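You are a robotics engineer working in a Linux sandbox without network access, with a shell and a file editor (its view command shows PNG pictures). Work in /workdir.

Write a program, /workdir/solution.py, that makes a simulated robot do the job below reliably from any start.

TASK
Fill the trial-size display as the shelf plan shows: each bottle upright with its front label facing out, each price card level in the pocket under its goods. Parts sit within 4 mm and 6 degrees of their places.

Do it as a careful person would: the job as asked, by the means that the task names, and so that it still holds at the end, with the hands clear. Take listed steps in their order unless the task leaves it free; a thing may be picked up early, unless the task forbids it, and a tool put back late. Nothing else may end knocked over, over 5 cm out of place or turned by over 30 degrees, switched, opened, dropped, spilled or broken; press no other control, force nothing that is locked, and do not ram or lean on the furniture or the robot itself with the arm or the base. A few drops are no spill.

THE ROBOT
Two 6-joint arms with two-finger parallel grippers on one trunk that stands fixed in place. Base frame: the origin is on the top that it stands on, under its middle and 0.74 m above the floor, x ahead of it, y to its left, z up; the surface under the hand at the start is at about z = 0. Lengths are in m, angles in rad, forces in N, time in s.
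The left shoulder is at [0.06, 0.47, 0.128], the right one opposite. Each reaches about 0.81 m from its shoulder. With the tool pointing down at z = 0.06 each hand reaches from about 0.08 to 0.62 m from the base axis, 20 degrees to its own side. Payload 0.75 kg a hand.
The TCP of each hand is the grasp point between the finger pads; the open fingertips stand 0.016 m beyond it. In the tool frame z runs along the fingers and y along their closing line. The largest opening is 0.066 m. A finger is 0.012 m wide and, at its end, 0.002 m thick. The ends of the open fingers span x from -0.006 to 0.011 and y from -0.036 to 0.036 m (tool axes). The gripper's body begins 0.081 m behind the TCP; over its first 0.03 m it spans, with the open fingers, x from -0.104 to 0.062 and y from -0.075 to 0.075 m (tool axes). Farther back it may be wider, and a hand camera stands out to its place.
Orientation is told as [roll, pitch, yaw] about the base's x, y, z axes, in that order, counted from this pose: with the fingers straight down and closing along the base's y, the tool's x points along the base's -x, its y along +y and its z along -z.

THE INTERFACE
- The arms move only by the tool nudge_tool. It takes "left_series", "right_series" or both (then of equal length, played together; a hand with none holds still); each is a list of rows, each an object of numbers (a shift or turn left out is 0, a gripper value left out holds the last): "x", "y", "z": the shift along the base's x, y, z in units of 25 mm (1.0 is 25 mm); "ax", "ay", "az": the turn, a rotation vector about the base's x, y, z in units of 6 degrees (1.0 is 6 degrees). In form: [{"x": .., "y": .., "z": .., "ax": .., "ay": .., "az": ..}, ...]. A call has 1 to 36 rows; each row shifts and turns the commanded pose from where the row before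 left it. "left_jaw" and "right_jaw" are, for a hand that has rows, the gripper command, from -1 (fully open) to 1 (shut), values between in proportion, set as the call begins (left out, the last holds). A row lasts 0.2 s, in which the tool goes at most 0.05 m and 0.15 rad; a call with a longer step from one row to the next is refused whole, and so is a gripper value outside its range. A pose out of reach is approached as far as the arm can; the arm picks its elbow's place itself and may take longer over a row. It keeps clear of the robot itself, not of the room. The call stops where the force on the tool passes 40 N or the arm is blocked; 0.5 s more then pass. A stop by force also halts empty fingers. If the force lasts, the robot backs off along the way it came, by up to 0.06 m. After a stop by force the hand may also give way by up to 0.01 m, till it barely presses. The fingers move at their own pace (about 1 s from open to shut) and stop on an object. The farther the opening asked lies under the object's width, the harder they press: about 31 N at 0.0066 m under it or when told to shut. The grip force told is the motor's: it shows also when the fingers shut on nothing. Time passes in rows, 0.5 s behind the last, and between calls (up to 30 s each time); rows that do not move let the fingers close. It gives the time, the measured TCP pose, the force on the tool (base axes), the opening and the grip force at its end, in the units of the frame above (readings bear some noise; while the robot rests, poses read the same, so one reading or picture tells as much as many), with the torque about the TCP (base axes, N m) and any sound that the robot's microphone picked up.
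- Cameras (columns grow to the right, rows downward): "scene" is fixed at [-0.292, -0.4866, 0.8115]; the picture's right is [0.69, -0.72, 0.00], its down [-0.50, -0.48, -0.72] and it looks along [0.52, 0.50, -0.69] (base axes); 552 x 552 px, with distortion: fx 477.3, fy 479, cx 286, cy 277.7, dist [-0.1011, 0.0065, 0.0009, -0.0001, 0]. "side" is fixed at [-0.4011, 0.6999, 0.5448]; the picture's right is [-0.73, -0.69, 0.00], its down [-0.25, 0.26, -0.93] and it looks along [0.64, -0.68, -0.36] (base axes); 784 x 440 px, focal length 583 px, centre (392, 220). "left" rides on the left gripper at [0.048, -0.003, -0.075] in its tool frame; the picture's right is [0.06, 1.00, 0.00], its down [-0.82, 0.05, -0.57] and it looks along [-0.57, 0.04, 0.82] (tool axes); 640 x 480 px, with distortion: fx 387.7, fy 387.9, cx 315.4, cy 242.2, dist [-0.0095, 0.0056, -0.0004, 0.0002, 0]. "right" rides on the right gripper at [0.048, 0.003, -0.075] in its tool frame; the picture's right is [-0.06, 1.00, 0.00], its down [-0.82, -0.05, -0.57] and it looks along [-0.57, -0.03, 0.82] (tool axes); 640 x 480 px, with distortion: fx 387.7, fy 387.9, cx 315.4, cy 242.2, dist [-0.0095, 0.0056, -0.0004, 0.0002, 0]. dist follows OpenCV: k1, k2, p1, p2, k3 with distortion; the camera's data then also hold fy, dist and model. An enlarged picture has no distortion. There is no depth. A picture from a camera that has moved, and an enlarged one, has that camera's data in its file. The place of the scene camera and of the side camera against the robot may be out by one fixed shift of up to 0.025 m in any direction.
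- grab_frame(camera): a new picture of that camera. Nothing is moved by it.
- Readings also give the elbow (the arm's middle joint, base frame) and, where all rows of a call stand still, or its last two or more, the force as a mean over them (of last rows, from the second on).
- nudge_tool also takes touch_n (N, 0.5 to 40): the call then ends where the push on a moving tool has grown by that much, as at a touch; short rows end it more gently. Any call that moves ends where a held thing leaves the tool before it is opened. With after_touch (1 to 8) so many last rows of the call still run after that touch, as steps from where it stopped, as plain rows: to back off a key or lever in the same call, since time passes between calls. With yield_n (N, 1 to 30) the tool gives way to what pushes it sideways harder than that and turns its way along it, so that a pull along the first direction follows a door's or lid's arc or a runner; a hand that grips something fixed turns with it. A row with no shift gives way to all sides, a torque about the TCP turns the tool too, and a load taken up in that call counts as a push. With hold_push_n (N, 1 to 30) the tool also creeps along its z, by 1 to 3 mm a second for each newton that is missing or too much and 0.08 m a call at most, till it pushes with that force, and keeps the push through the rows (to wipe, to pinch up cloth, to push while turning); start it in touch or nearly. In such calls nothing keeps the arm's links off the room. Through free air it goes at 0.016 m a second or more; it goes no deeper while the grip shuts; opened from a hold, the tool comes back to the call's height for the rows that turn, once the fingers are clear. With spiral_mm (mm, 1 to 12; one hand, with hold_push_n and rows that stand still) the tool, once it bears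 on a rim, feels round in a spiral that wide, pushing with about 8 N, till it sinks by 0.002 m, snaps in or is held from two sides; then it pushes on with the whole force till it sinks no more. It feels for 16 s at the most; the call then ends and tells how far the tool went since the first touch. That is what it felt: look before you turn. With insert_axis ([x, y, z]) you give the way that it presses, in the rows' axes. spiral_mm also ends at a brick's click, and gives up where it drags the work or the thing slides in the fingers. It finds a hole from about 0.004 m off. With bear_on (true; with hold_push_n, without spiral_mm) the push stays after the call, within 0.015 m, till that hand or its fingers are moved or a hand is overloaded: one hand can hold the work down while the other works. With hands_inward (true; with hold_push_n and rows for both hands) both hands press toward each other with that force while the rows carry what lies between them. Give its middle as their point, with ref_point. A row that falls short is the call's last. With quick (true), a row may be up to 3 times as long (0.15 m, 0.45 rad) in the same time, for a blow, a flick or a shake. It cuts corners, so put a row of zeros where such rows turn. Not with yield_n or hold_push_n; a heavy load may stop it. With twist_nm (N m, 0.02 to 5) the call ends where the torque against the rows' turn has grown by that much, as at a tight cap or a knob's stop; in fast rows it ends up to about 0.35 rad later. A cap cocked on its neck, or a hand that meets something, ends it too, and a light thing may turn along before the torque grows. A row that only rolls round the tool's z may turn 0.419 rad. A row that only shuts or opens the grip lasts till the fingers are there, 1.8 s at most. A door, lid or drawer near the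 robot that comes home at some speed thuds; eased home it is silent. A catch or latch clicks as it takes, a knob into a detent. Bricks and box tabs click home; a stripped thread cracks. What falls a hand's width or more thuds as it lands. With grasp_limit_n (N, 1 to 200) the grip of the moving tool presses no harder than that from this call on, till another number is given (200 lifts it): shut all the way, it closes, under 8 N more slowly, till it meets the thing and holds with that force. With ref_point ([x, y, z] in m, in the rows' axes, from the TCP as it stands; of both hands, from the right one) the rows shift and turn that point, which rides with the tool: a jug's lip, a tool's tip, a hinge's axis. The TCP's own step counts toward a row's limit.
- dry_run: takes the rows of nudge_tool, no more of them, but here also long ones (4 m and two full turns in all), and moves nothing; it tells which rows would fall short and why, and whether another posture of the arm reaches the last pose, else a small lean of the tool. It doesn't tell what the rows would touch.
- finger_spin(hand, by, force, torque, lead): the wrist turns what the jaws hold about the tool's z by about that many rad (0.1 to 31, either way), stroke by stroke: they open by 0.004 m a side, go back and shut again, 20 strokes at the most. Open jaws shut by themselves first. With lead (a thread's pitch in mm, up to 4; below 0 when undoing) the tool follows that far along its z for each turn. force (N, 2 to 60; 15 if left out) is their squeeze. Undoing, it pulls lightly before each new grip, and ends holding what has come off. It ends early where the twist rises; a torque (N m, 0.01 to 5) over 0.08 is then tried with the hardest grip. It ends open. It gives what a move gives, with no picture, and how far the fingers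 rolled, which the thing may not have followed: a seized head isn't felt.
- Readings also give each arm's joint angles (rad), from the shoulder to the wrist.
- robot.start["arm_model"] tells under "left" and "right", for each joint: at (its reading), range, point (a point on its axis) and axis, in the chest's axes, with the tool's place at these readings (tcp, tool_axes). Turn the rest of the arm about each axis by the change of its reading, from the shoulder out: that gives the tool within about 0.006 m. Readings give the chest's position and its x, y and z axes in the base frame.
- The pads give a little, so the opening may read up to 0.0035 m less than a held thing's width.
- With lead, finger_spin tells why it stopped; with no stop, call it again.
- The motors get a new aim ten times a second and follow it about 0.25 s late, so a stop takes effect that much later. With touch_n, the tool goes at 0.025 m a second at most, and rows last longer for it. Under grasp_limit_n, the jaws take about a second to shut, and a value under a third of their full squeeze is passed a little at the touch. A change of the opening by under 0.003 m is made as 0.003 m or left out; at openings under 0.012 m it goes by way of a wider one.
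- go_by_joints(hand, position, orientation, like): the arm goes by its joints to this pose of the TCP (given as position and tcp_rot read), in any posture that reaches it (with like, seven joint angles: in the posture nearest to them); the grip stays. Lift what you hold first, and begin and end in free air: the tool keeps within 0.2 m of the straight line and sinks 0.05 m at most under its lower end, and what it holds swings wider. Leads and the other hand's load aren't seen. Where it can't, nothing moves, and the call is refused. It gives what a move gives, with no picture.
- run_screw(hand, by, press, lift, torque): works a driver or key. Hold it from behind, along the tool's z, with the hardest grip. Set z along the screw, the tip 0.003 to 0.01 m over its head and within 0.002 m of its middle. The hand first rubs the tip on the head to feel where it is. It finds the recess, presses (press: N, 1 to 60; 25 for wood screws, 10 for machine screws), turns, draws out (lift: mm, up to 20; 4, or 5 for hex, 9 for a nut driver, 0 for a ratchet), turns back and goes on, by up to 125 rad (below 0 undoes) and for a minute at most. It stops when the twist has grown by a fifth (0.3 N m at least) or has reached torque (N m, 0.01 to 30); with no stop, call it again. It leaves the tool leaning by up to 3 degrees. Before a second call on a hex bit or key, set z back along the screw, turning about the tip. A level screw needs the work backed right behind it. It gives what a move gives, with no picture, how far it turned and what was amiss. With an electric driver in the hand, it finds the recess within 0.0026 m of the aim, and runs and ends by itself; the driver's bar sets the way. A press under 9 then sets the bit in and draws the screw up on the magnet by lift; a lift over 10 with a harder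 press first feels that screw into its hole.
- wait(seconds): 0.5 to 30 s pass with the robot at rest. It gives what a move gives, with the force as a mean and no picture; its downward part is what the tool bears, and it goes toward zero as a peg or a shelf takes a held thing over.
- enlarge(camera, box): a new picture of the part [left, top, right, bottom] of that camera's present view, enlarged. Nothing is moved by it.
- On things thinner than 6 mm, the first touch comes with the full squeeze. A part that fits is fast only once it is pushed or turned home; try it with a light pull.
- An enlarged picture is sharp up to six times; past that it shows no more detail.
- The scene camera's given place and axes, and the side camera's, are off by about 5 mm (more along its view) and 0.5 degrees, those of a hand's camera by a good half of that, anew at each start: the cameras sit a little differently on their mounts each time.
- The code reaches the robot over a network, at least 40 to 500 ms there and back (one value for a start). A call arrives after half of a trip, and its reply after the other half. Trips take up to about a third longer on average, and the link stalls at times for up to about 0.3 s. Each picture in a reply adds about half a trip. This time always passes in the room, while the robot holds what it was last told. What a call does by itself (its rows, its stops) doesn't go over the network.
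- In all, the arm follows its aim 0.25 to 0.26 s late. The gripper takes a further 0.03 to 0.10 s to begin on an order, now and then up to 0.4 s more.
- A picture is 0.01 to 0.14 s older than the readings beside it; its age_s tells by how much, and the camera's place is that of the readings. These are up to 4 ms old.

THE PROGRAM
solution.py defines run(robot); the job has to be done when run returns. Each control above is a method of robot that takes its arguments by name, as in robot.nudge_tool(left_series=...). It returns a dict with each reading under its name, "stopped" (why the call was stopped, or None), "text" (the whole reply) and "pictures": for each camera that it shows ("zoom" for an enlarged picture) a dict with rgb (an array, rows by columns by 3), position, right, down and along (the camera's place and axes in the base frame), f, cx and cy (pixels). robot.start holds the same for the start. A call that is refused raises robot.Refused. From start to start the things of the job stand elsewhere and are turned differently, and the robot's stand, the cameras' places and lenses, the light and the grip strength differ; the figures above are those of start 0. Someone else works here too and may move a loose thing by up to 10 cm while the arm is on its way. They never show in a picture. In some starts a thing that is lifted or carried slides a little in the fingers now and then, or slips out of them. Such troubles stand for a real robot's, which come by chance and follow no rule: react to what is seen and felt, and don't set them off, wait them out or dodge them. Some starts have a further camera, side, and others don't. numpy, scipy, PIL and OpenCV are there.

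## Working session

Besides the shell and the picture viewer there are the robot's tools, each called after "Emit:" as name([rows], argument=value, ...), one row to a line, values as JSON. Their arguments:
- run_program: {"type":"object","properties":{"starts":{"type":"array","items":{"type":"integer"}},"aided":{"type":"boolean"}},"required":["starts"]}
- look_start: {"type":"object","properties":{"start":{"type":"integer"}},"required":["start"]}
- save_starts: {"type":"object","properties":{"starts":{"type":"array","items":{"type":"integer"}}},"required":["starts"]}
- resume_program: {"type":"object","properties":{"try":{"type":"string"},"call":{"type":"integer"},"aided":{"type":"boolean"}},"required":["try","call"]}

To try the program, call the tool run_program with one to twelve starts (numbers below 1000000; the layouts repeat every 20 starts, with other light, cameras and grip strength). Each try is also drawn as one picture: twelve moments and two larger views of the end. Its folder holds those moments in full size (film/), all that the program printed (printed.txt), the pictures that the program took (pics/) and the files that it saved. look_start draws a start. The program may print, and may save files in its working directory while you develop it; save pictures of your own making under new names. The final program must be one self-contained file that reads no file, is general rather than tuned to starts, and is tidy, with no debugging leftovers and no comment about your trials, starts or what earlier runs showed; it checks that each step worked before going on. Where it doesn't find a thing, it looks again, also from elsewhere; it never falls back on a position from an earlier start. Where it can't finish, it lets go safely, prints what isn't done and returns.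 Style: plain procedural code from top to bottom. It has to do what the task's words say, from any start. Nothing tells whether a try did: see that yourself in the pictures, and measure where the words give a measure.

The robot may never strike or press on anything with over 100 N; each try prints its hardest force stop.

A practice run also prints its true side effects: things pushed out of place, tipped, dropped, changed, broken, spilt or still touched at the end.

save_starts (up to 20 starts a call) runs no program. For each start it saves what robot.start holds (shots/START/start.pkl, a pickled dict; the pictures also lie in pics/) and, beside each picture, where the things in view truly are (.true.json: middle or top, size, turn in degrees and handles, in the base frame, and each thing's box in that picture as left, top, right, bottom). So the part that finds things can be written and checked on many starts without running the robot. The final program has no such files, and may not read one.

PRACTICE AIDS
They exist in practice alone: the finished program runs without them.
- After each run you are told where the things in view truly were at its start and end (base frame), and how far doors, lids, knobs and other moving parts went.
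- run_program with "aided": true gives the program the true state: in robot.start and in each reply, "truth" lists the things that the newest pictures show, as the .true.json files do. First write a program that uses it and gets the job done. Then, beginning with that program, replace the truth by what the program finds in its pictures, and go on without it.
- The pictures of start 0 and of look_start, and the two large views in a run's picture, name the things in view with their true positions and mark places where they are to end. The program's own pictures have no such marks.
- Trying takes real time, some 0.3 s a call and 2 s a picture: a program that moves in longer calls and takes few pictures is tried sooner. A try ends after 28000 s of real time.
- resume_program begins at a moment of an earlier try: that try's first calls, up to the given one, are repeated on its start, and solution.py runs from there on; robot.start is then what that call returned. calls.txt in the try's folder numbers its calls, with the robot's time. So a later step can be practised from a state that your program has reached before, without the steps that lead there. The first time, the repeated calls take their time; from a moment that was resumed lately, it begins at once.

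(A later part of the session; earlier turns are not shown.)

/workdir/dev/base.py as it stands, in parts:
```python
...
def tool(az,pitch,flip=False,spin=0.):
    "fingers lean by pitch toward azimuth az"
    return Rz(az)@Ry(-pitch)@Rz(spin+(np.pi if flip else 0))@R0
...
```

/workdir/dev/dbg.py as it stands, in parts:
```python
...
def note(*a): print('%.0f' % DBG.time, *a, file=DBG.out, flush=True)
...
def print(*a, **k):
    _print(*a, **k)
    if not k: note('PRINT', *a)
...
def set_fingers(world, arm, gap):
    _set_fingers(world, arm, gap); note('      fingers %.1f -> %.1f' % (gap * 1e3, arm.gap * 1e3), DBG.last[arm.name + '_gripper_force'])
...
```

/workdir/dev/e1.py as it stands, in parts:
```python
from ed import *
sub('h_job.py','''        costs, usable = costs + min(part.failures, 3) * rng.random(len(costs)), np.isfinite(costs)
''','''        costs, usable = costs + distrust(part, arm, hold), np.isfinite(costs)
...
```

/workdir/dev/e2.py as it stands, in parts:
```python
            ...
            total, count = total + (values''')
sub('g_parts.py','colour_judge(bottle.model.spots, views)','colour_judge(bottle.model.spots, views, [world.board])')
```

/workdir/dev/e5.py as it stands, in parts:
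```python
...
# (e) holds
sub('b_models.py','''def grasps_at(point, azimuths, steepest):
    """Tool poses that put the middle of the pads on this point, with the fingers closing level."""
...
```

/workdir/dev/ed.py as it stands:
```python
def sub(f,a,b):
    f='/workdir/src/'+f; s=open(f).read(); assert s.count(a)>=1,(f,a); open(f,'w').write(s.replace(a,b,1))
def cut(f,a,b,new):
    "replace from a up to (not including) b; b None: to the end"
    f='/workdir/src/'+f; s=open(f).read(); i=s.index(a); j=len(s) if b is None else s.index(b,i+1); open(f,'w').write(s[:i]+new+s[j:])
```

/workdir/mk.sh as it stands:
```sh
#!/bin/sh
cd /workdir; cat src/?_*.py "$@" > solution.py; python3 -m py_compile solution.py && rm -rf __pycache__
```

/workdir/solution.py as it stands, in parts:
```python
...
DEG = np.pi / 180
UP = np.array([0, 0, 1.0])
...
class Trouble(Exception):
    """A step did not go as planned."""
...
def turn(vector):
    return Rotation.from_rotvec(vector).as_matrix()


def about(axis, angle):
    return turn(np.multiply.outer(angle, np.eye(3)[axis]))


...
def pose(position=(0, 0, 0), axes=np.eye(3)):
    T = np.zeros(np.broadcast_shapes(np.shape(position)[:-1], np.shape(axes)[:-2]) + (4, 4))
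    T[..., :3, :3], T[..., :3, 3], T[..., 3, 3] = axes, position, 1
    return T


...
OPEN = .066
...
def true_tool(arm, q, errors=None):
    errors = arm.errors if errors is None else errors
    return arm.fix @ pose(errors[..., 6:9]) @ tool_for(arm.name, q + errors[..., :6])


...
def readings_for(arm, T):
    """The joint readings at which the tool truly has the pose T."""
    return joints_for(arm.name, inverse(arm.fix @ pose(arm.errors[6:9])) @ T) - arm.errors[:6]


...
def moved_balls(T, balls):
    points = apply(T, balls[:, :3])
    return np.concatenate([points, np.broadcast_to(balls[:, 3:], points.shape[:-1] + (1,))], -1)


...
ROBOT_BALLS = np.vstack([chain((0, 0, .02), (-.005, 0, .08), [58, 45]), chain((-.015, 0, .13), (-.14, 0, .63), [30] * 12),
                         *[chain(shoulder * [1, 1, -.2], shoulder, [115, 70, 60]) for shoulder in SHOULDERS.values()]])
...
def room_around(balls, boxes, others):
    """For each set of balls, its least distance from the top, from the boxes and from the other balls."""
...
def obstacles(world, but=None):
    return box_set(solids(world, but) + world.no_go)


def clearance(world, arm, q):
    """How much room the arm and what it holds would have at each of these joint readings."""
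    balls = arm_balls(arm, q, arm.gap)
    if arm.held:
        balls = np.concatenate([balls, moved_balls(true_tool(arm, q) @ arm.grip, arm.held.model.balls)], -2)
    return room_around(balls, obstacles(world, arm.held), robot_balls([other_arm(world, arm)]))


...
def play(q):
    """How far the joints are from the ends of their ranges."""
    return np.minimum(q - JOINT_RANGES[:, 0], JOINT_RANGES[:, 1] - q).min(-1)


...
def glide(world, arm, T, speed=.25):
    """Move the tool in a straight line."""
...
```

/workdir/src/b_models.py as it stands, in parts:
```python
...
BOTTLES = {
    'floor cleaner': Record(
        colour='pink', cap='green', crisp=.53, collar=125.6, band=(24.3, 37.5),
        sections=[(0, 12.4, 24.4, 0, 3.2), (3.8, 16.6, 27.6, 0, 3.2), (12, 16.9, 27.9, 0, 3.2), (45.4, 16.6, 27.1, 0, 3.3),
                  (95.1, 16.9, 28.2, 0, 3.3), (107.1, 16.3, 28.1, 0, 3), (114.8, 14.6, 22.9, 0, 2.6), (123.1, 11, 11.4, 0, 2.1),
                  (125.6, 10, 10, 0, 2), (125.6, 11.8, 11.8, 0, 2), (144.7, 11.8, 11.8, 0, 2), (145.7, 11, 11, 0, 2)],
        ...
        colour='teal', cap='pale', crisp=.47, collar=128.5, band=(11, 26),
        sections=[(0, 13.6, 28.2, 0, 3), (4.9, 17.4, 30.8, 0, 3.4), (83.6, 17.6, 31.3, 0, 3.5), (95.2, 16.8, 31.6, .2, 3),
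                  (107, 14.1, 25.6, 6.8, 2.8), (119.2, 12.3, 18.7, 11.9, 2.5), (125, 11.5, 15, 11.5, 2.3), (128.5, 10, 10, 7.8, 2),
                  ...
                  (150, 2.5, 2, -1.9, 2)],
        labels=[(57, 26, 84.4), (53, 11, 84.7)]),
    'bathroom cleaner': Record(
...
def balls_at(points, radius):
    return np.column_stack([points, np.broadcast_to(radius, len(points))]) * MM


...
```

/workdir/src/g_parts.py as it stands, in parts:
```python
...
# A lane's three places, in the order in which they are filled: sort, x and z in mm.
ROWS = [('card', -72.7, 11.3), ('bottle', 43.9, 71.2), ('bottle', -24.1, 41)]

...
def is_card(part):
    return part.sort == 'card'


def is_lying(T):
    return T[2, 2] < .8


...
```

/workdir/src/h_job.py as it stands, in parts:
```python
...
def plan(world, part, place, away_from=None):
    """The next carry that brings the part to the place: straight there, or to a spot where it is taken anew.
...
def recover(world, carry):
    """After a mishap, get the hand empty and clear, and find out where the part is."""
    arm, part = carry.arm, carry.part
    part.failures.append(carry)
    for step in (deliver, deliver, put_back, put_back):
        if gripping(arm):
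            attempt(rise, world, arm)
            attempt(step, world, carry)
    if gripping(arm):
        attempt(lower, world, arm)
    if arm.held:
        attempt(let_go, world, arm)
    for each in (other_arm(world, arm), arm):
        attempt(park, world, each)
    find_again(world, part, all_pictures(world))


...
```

```bash
cd /workdir/dev; cat > e3.py <<'E'
from ed import *
sub('g_parts.py',"('bottle', 43.9, 71.2), ('bottle', -24.1, 41)","('bottle', 43.1, 71.2), ('bottle', -24.9, 41)")
cut('b_models.py',"        sections=[(0, 13.6, 28.2, 0, 3)","        labels=[(57, 26","""        sections=[(0, 13.6, 28.2, -.5, 3), (4.9, 17.4, 30.8, -.5, 3.4), (83.6, 17.6, 31.3, -.5, 3.5), (95.2, 16.8, 31.6, -.3, 3),
                  (107, 14.1, 25.6, 6.3, 2.8), (119.2, 12.3, 18.7, 11.4, 2.5), (125, 11.5, 15, 11, 2.3), (128.5, 10, 10, 7.3, 2),
                  (128.5, 11.1, 11.1, 7.3, 2), (138.4, 11.1, 11.1, 7.3, 2), (138.4, 9, 8.2, 5.4, 2), (144, 5.5, 6.7, 2.6, 2),
                  (150, 2.5, 2, -2.4, 2)],
""")
sub('h_job.py',"""    for step in (deliver, deliver, put_back, put_back):""","""    print('Recovering from a mishap with the %s.' % part.name)
    for step in (deliver, deliver, put_back, put_back):""")
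E
python3 e3.py; cat > fault.py <<'E'


# ======== fault injection
FR = np.random.default_rng(int(time.time() * 1e3) % 100000 + __import__('os').getpid())
FAULT = Record(topple=list(FR.permutation(list(BOTTLES))[:2]), moves=2)
_pick = pick
def pick(world, carry):
    _pick(world, carry)
    part, arm = carry.part, carry.arm
    if not is_card(part) and part.kind in FAULT.topple and not is_lying(carry.origin) and carry.origin[2, 3] < .02:
        foot = part.T[:3, 3]; tool = true_tool(arm, arm.q); best = None
        for az in FR.permutation(24) * 15 * DEG:
            d = np.array([np.cos(az), np.sin(az), 0])
            room = room_around(np.c_[(foot * [1, 1, 0] + .045 * UP) + np.outer([.05, .09, .13], d), [0] * 3][None], obstacles(world, part), ROBOT_BALLS)[0]
            top = tool[:3, 3]
            T = pose(top - .012 * UP, turn(np.cross(UP, d) * 24 * DEG) @ tool[:3, :3])
            q = readings_for(arm, T)
            if room > .04 and play(q) > .05 and clearance(world, arm, q[None])[0] > .004: best = T; break
        if best is not None:
            FAULT.topple.remove(part.kind); note('FAULT topple', part.name, az / DEG)
            glide(world, arm, best); arm.held = None; set_fingers(world, arm, OPEN); world.robot.wait(seconds=2); arm.held = part
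            raise Trouble('toppled')
_choose2 = choose
def choose(world):
    c = _choose2(world)
    if c and FAULT.moves and not is_card(c.part) and not is_lying(c.part.T) and c.part.T[2, 3] < .02 and not c.part.failures and FR.random() < .4:
        T = c.part.T
        for _ in range(30):
            az, r = FR.uniform(0, 6.28), FR.uniform(.03, .1); N = pose((r * np.cos(az), r * np.sin(az), 0)) @ T @ pose(axes=about(2, FR.uniform(-.5, .5)))
            if room_around(moved_balls(N[None], balls_at([(0, 0, 66)], 0)), obstacles(world, c.part), ROBOT_BALLS)[0] < .05: continue
            c.part.T = N; d = plan(world, c.part, c.place)
            if np.isfinite(d.cost): FAULT.moves -= 1; note('FAULT move', c.part.name, (N - T)[:2, 3] * 1e3); return d
        c.part.T = T
    return c
E
cd ..; ./mk.sh dev/dbg.py dev/fault.py; grep -n "def run" solution.py; rm -rf runs/0*/pics
```

```text
1757:def run(robot):
1894:def run(robot):
```

Emit:
run_program(starts=[134,135,136,138,142,147], aided=true)

```text
start 134: the program ran to its end; ended at 3433 s after 1820 calls; force stops 0; side effects: none; picture: runs/022_start134/film.png
truly, at the start (base frame, m): trial floor cleaner bottle middle [0.19, -0.21, 0.073], turned -31.0 degrees; trial floor cleaner bottle middle [0.384, 0.349, 0.073], turned 83.0 degrees; trial floor cleaner price card middle [0.202, 0.034, 0.031], turned -90.0 degrees; trial disinfectant bottle middle [0.11, 0.232, 0.066], turned 98.0 degrees; trial disinfectant bottle middle [0.467, -0.217, 0.066], turned 176.0 degrees; trial disinfectant price card middle [0.202, 0.218, 0.031], turned -90.0 degrees; trial toilet cleaner bottle middle [0.382, -0.198, 0.075], turned 83.0 degrees; trial toilet cleaner bottle middle [0.316, 0.405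, 0.075], turned -67.0 degrees; trial toilet cleaner price card middle [0.202, -0.058, 0.031], turned -90.0 degrees; trial bathroom cleaner bottle middle [0.294, -0.202, 0.073], turned 44.0 degrees; trial bathroom cleaner bottle middle [0.47, 0.355, 0.073], turned -105.0 degrees; trial bathroom cleaner price card middle [0.202, 0.126, 0.031], turned -90.0 degrees; shelf plan middle [0.546, 0.08, 0.133], turned -87.0 degrees; lavender tester bottle middle [0.3, -0.355, 0.046], turned -78.0 degrees; sandal tester bottle middle [0.22, -0.355, 0.046], turned -82.0 degrees; lime tester bottle middle [0.38, -0.355, 0.046], turned -110.0 degrees
truly, at the end (base frame, m): trial floor cleaner bottle middle [0.329, 0.214, 0.115], turned -90.0 degrees; trial floor cleaner bottle middle [0.398, 0.214, 0.145], turned -90.0 degrees; trial floor cleaner price card middle [0.28, 0.215, 0.038], turned -90.0 degrees; trial disinfectant bottle middle [0.398, 0.126, 0.138], turned -90.0 degrees; trial disinfectant bottle middle [0.329, 0.126, 0.108], turned -91.0 degrees; trial disinfectant price card middle [0.281, 0.125, 0.038], turned -90.0 degrees; trial toilet cleaner bottle middle [0.329, 0.035, 0.117], turned -89.0 degrees; trial toilet cleaner bottle middle [0.397, 0.034, 0.147], turned -91.0 degrees; trial toilet cleaner price card middle [0.28, 0.034, 0.038], turned -90.0 degrees; trial bathroom cleaner bottle middle [0.397, -0.054, 0.145], turned -90.0 degrees; trial bathroom cleaner bottle middle [0.328, -0.055, 0.115], turned -90.0 degrees; trial bathroom cleaner price card middle [0.281, -0.054, 0.038], turned -90.0 degrees; tester card middle [0.201, -0.61, 0.033], turned -90.0 degrees; sandal tester bottle middle [0.22, -0.355, 0.046], turned -82.0 degrees; green spray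 cap middle [0.235, -0.43, 0.013], turned -90.0 degrees; orange spray cap middle [0.295, -0.43, 0.013], turned -90.0 degrees
pick: toppled
Recovering from a mishap with the disinfectant bottle.
pick: the toilet cleaner bottle is not where it was
Recovering from a mishap with the toilet cleaner bottle.
pick: the bathroom cleaner bottle is not where it was
Recovering from a mishap with the bathroom cleaner bottle.
pick: toppled
Recovering from a mishap with the toilet cleaner bottle.
deliver: the toilet cleaner bottle does not go where it should
Recovering from a mishap with the toilet cleaner bottle.
deliver: the toilet cleaner bottle does not go where it should
mem 386 cpu 331 pics 592 calls 1820 time 3432.2

start 135: the program ran to its end; ended at 2308 s after 1269 calls; force stops 0; side effects: none; picture: runs/022_start135/film.png
truly, at the start (base frame, m): trial floor cleaner bottle middle [0.227, -0.185, 0.073], turned -62.0 degrees; trial floor cleaner bottle middle [0.389, 0.366, 0.073], turned 69.0 degrees; trial floor cleaner price card middle [0.202, 0.034, 0.031], turned -90.0 degrees; trial disinfectant bottle middle [0.309, 0.424, 0.066], turned -172.0 degrees; trial disinfectant bottle middle [0.51, -0.223, 0.066], turned 106.0 degrees; trial disinfectant price card middle [0.202, 0.218, 0.031], turned -90.0 degrees; trial toilet cleaner bottle middle [0.376, -0.228, 0.075], turned -120.0 degrees; trial toilet cleaner bottle middle [0.3, 0.342, 0.075], turned -55.0 degrees; trial toilet cleaner price card middle [0.202, -0.058, 0.031], turned -90.0 degrees; trial bathroom cleaner bottle middle [0.295, -0.228, 0.073], turned 94.0 degrees; trial bathroom cleaner bottle middle [0.477, 0.372, 0.073], turned -152.0 degrees; trial bathroom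 cleaner price card middle [0.202, 0.126, 0.031], turned -90.0 degrees; lavender tester bottle middle [0.3, -0.355, 0.046], turned -78.0 degrees; sandal tester bottle middle [0.22, -0.355, 0.046], turned -82.0 degrees; lime tester bottle middle [0.38, -0.355, 0.046], turned -110.0 degrees; shelf plan middle [0.584, 0.091, 0.133], turned -89.0 degrees
truly, at the end (base frame, m): trial floor cleaner bottle middle [0.329, 0.214, 0.115], turned -90.0 degrees; trial floor cleaner bottle middle [0.397, 0.214, 0.145], turned -90.0 degrees; trial floor cleaner price card middle [0.28, 0.215, 0.038], turned -90.0 degrees; trial disinfectant bottle middle [0.398, 0.124, 0.138], turned -91.0 degrees; trial disinfectant bottle middle [0.329, 0.125, 0.108], turned -91.0 degrees; trial disinfectant price card middle [0.28, 0.125, 0.038], turned -90.0 degrees; trial toilet cleaner bottle middle [0.33, 0.035, 0.117], turned -90.0 degrees; trial toilet cleaner bottle middle [0.397, 0.034, 0.147], turned -89.0 degrees; trial toilet cleaner price card middle [0.28, 0.036, 0.038], turned -90.0 degrees; trial bathroom cleaner bottle middle [0.396, -0.055, 0.145], turned -89.0 degrees; trial bathroom cleaner bottle middle [0.329, -0.054, 0.115], turned -90.0 degrees; trial bathroom cleaner price card middle [0.281, -0.054, 0.038], turned -90.0 degrees; tester card middle [0.201, -0.61, 0.033], turned -90.0 degrees; sandal tester bottle middle [0.22, -0.355, 0.046], turned -82.0 degrees; green spray cap middle [0.235, -0.43, 0.013], turned -90.0 degrees; orange spray cap middle [0.295, -0.43, 0.013], turned -90.0 degrees
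pick: toppled
Recovering from a mishap with the disinfectant bottle.
pick: the left arm stopped: out of reach
Recovering from a mishap with the disinfectant bottle.
pick: the toilet cleaner bottle is not where it was
Recovering from a mishap with the toilet cleaner bottle.
pick: the left arm stopped: out of reach
Recovering from a mishap with the disinfectant bottle.
pick: the bathroom cleaner bottle is not where it was
Recovering from a mishap with the bathroom cleaner bottle.
pick: toppled
Recovering from a mishap with the bathroom cleaner bottle.
mem 361 cpu 160 pics 449 calls 1269 time 2307.4

start 136: the program ran to its end; ended at 1952 s after 1122 calls; force stops 0; side effects: none; picture: runs/022_start136/film.png
truly, at the start (base frame, m): trial floor cleaner bottle middle [0.127, -0.253, 0.073], turned -41.0 degrees; trial floor cleaner bottle middle [0.38, 0.245, 0.073], turned 75.0 degrees; trial floor cleaner price card middle [0.202, -0.066, 0.031], turned -90.0 degrees; trial disinfectant bottle middle [0.109, 0.161, 0.066], turned 42.0 degrees; trial disinfectant bottle middle [0.522, -0.294, 0.066], turned -156.0 degrees; trial disinfectant price card middle [0.202, 0.118, 0.031], turned -90.0 degrees; trial toilet cleaner bottle middle [0.369, -0.278, 0.075], turned -136.0 degrees; trial toilet cleaner bottle middle [0.295, 0.231, 0.075], turned 33.0 degrees; trial toilet cleaner price card middle [0.202, -0.158, 0.031], turned -90.0 degrees; trial bathroom cleaner bottle middle [0.256, -0.305, 0.073], turned 45.0 degrees; trial bathroom cleaner bottle middle [0.502, 0.28, 0.073], turned -136.0 degrees; trial bathroom cleaner price card middle [0.202, 0.026, 0.031], turned -90.0 degrees; lavender tester bottle middle [0.3, -0.455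, 0.046], turned -78.0 degrees; sandal tester bottle middle [0.22, -0.455, 0.046], turned -82.0 degrees; lime tester bottle middle [0.38, -0.455, 0.046], turned -110.0 degrees; orange spray cap middle [0.295, -0.53, 0.013], turned -90.0 degrees
truly, at the end (base frame, m): trial floor cleaner bottle middle [0.398, -0.155, 0.145], turned -90.0 degrees; trial floor cleaner bottle middle [0.329, -0.155, 0.115], turned -90.0 degrees; trial floor cleaner price card middle [0.28, -0.155, 0.038], turned -90.0 degrees; trial disinfectant bottle middle [0.397, 0.115, 0.138], turned -90.0 degrees; trial disinfectant bottle middle [0.522, -0.294, 0.066], turned -156.0 degrees; trial disinfectant price card middle [0.281, 0.115, 0.038], turned -90.0 degrees; trial toilet cleaner bottle middle [0.329, 0.026, 0.117], turned -90.0 degrees; trial toilet cleaner bottle middle [0.398, 0.025, 0.147], turned -90.0 degrees; trial toilet cleaner price card middle [0.28, 0.025, 0.038], turned -90.0 degrees; trial bathroom cleaner bottle middle [0.399, -0.064, 0.145], turned -90.0 degrees; trial bathroom cleaner bottle middle [0.329, -0.065, 0.115], turned -90.0 degrees; trial bathroom cleaner price card middle [0.28, -0.065, 0.038], turned -90.0 degrees; sandal tester bottle middle [0.22, -0.455, 0.046], turned -82.0 degrees; green spray cap middle [0.235, -0.53, 0.013], turned -90.0 degrees; lavender tester bottle middle [0.3, -0.455, 0.046], turned -78.0 degrees; orange spray cap middle [0.295, -0.53, 0.013], turned -90.0 degrees
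pick: toppled
Recovering from a mishap with the toilet cleaner bottle.
pick: the bathroom cleaner bottle is not where it was
Recovering from a mishap with the bathroom cleaner bottle.
pick: toppled
Recovering from a mishap with the bathroom cleaner bottle.
pick: the toilet cleaner bottle is not where it was
Recovering from a mishap with the toilet cleaner bottle.
Not done: the disinfectant bottle in the front row.
mem 451 cpu 234 pics 401 calls 1122 time 1952.1

start 138: the program ran to its end; ended at 2431 s after 1281 calls; force stops 0; side effects: none; picture: runs/022_start138/film.png
truly, at the start (base frame, m): trial floor cleaner bottle middle [0.103, -0.191, 0.073], turned 10.0 degrees; trial floor cleaner bottle middle [0.358, 0.388, 0.073], turned 90.0 degrees; trial floor cleaner price card middle [0.202, 0.034, 0.031], turned -90.0 degrees; trial disinfectant bottle middle [0.09, 0.305, 0.066], turned 48.0 degrees; trial disinfectant bottle middle [0.468, -0.21, 0.066], turned 122.0 degrees; trial disinfectant price card middle [0.202, 0.218, 0.031], turned -90.0 degrees; trial toilet cleaner bottle middle [0.379, -0.217, 0.075], turned -146.0 degrees; trial toilet cleaner bottle middle [0.287, 0.396, 0.075], turned -83.0 degrees; trial toilet cleaner price card middle [0.202, -0.058, 0.031], turned -90.0 degrees; trial bathroom cleaner bottle middle [0.258, -0.12, 0.073], turned 84.0 degrees; trial bathroom cleaner bottle middle [0.537, 0.341, 0.073], turned -146.0 degrees; trial bathroom cleaner price card middle [0.202, 0.126, 0.031], turned -90.0 degrees; lavender tester bottle middle [0.3, -0.355, 0.046], turned -78.0 degrees; lime tester bottle middle [0.38, -0.355, 0.046], turned -110.0 degrees; sandal tester bottle middle [0.22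, -0.355, 0.046], turned -82.0 degrees; shelf plan middle [0.564, 0.07, 0.133], turned -88.0 degrees
truly, at the end (base frame, m): trial floor cleaner bottle middle [0.398, 0.215, 0.145], turned -90.0 degrees; trial floor cleaner bottle middle [0.429, 0.331, 0.016], turned 86.0 degrees; trial floor cleaner price card middle [0.28, 0.215, 0.038], turned -90.0 degrees; trial disinfectant bottle middle [0.397, 0.124, 0.138], turned -91.0 degrees; trial disinfectant bottle middle [0.328, 0.124, 0.108], turned -90.0 degrees; trial disinfectant price card middle [0.28, 0.124, 0.038], turned -90.0 degrees; trial toilet cleaner bottle middle [0.331, 0.036, 0.117], turned -89.0 degrees; trial toilet cleaner bottle middle [0.396, 0.035, 0.147], turned -90.0 degrees; trial toilet cleaner price card middle [0.281, 0.035, 0.038], turned -90.0 degrees; trial bathroom cleaner bottle middle [0.238, -0.014, 0.025], turned 176.0 degrees; trial bathroom cleaner bottle middle [0.397, -0.056, 0.145], turned -90.0 degrees; trial bathroom cleaner price card middle [0.28, -0.054, 0.038], turned -90.0 degrees; tester card middle [0.201, -0.61, 0.033], turned -90.0 degrees; sandal tester bottle middle [0.22, -0.355, 0.046], turned -82.0 degrees; green spray cap middle [0.235, -0.43, 0.013], turned -90.0 degrees; orange spray cap middle [0.295, -0.43, 0.013], turned -90.0 degrees
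pick: toppled
Recovering from a mishap with the floor cleaner bottle.
pick: the toilet cleaner bottle is not where it was
Recovering from a mishap with the toilet cleaner bottle.
pick: the disinfectant bottle is not where it was
Recovering from a mishap with the disinfectant bottle.
pick: toppled
Recovering from a mishap with the bathroom cleaner bottle.
Not done: the floor cleaner bottle in the front row.
Not done: the toilet cleaner card in its pocket.
Not done: the bathroom cleaner bottle in the front row.
mem 429 cpu 243 pics 425 calls 1281 time 2430.3

start 142: the program ran to its end; ended at 2097 s after 1174 calls; force stops 0; side effects: none; picture: runs/022_start142/film.png
truly, at the start (base frame, m): trial floor cleaner bottle middle [0.118, -0.145, 0.073], turned -69.0 degrees; trial floor cleaner bottle middle [0.384, 0.3, 0.073], turned -73.0 degrees; trial floor cleaner price card middle [0.202, -0.016, 0.031], turned -90.0 degrees; trial disinfectant bottle middle [0.122, 0.198, 0.066], turned 71.0 degrees; trial disinfectant bottle middle [0.525, -0.259, 0.066], turned -158.0 degrees; trial disinfectant price card middle [0.202, 0.168, 0.031], turned -90.0 degrees; trial toilet cleaner bottle middle [0.369, -0.256, 0.075], turned 44.0 degrees; trial toilet cleaner bottle middle [0.28, 0.309, 0.075], turned -96.0 degrees; trial toilet cleaner price card middle [0.202, -0.108, 0.031], turned -90.0 degrees; trial bathroom cleaner bottle middle [0.21, -0.196, 0.073], turned 78.0 degrees; trial bathroom cleaner bottle middle [0.466, 0.288, 0.073], turned -96.0 degrees; trial bathroom cleaner price card middle [0.202, 0.076, 0.031], turned -90.0 degrees; lavender tester bottle middle [0.3, -0.405, 0.046], turned -78.0 degrees; lime tester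 bottle middle [0.38, -0.405, 0.046], turned -110.0 degrees; sandal tester bottle middle [0.22, -0.405, 0.046], turned -82.0 degrees; shelf plan middle [0.59, 0.03, 0.133], turned -86.0 degrees
truly, at the end (base frame, m): trial floor cleaner bottle middle [0.33, 0.165, 0.115], turned -90.0 degrees; trial floor cleaner bottle middle [0.397, 0.165, 0.145], turned -90.0 degrees; trial floor cleaner price card middle [0.28, 0.166, 0.038], turned -90.0 degrees; trial disinfectant bottle middle [0.397, 0.074, 0.138], turned -91.0 degrees; trial disinfectant bottle middle [0.329, 0.077, 0.108], turned -89.0 degrees; trial disinfectant price card middle [0.281, 0.075, 0.038], turned -90.0 degrees; trial toilet cleaner bottle middle [0.37, -0.303, 0.017], turned 35.0 degrees; trial toilet cleaner bottle middle [0.398, -0.015, 0.147], turned -89.0 degrees; trial toilet cleaner price card middle [0.28, -0.016, 0.038], turned -90.0 degrees; trial bathroom cleaner bottle middle [0.397, -0.106, 0.145], turned -90.0 degrees; trial bathroom cleaner bottle middle [0.328, -0.104, 0.115], turned -90.0 degrees; trial bathroom cleaner price card middle [0.281, -0.105, 0.038], turned -90.0 degrees; sandal tester bottle middle [0.22, -0.405, 0.046], turned -82.0 degrees; green spray cap middle [0.235, -0.48, 0.013], turned -90.0 degrees; tester card middle [0.201, -0.66, 0.033], turned -90.0 degrees; lavender tester bottle middle [0.3, -0.405, 0.046], turned -78.0 degrees
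pick: toppled
Recovering from a mishap with the disinfectant bottle.
pick: toppled
Recovering from a mishap with the toilet cleaner bottle.
pick: the bathroom cleaner bottle is not where it was
Recovering from a mishap with the bathroom cleaner bottle.
pick: the disinfectant bottle is not where it was
Recovering from a mishap with the disinfectant bottle.
Not done: the toilet cleaner bottle in the front row.
mem 350 cpu 143 pics 400 calls 1174 time 2096.2

start 147: the program ran to its end; ended at 1907 s after 1116 calls; force stops 0; side effects: none; picture: runs/022_start147/film.png
truly, at the start (base frame, m): trial floor cleaner bottle middle [0.166, -0.202, 0.073], turned -82.0 degrees; trial floor cleaner bottle middle [0.361, 0.336, 0.073], turned 104.0 degrees; trial floor cleaner price card middle [0.202, 0.034, 0.031], turned -90.0 degrees; trial disinfectant bottle middle [0.251, 0.22, 0.066], turned 42.0 degrees; trial disinfectant bottle middle [0.459, -0.224, 0.066], turned 165.0 degrees; trial disinfectant price card middle [0.202, 0.218, 0.031], turned -90.0 degrees; trial toilet cleaner bottle middle [0.374, -0.206, 0.075], turned -146.0 degrees; trial toilet cleaner bottle middle [0.284, 0.368, 0.075], turned -81.0 degrees; trial toilet cleaner price card middle [0.202, -0.058, 0.031], turned -90.0 degrees; trial bathroom cleaner bottle middle [0.244, -0.193, 0.073], turned 83.0 degrees; trial bathroom cleaner bottle middle [0.486, 0.391, 0.073], turned -154.0 degrees; trial bathroom cleaner price card middle [0.202, 0.126, 0.031], turned -90.0 degrees; lavender tester bottle middle [0.3, -0.355, 0.046], turned -78.0 degrees; lime tester bottle middle [0.38, -0.355, 0.046], turned -110.0 degrees; sandal tester bottle middle [0.22, -0.355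, 0.046], turned -82.0 degrees; orange spray cap middle [0.295, -0.43, 0.013], turned -90.0 degrees
truly, at the end (base frame, m): trial floor cleaner bottle middle [0.329, 0.215, 0.115], turned -90.0 degrees; trial floor cleaner bottle middle [0.398, 0.215, 0.145], turned -91.0 degrees; trial floor cleaner price card middle [0.28, 0.214, 0.038], turned -90.0 degrees; trial disinfectant bottle middle [0.397, 0.125, 0.138], turned -90.0 degrees; trial disinfectant bottle middle [0.328, 0.124, 0.108], turned -90.0 degrees; trial disinfectant price card middle [0.28, 0.125, 0.038], turned -90.0 degrees; trial toilet cleaner bottle middle [0.329, 0.035, 0.117], turned -89.0 degrees; trial toilet cleaner bottle middle [0.397, 0.035, 0.147], turned -90.0 degrees; trial toilet cleaner price card middle [0.281, 0.036, 0.038], turned -90.0 degrees; trial bathroom cleaner bottle middle [0.398, -0.054, 0.145], turned -91.0 degrees; trial bathroom cleaner bottle middle [0.33, -0.055, 0.115], turned -90.0 degrees; trial bathroom cleaner price card middle [0.28, -0.055, 0.038], turned -90.0 degrees; sandal tester bottle middle [0.22, -0.355, 0.046], turned -82.0 degrees; green spray cap middle [0.235, -0.43, 0.013], turned -90.0 degrees; orange spray cap middle [0.295, -0.43, 0.013], turned -90.0 degrees; lavender tester bottle middle [0.3, -0.355, 0.046], turned -78.0 degrees
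pick: toppled
Recovering from a mishap with the toilet cleaner bottle.
deliver: the left arm stopped: stopped in row 5 (left hand): the held thing left the tool; the commanded pose is now th
Recovering from a mishap with the toilet cleaner bottle.
pick: toppled
Recovering from a mishap with the floor cleaner bottle.
let_go: out of the left arm's reach
pick: the right arm stopped: stopped in row 7 (right hand): the held thing left the tool; the commanded pose is now 
Recovering from a mishap with the disinfectant bottle.
pick: the bathroom cleaner bottle is not where it was
Recovering from a mishap with the bathroom cleaner bottle.
mem 348 cpu 133 pics 405 calls 1116 time 1906.2
```

```bash
cd /workdir; ls; ls runs | tail -30; wc -l src/*; cat mk.sh
```

```text
dev
mk.sh
pics
runs
shots
solution.py
src
start0
v
015_start100
015_start102
015_start103
015_start105
015_start107
015_start117
016_start102
017_start102
018_start102
019_start100
019_start103
019_start105
019_start112
019_start117
019_start119
020_start117
021_start121
021_start124
021_start126
021_start128
021_start129
021_start130
021_start131
021_start133
022_start134
022_start135
022_start136
022_start138
022_start142
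022_start147
  103 src/a_head.py
  223 src/b_models.py
   96 src/c_arms.py
  306 src/d_vision.py
  227 src/e_motion.py
  154 src/f_looking.py
  342 src/g_parts.py
  324 src/h_job.py
 1775 total
#!/bin/sh
cd /workdir; cat src/?_*.py "$@" > solution.py; python3 -m py_compile solution.py && rm -rf __pycache__
```

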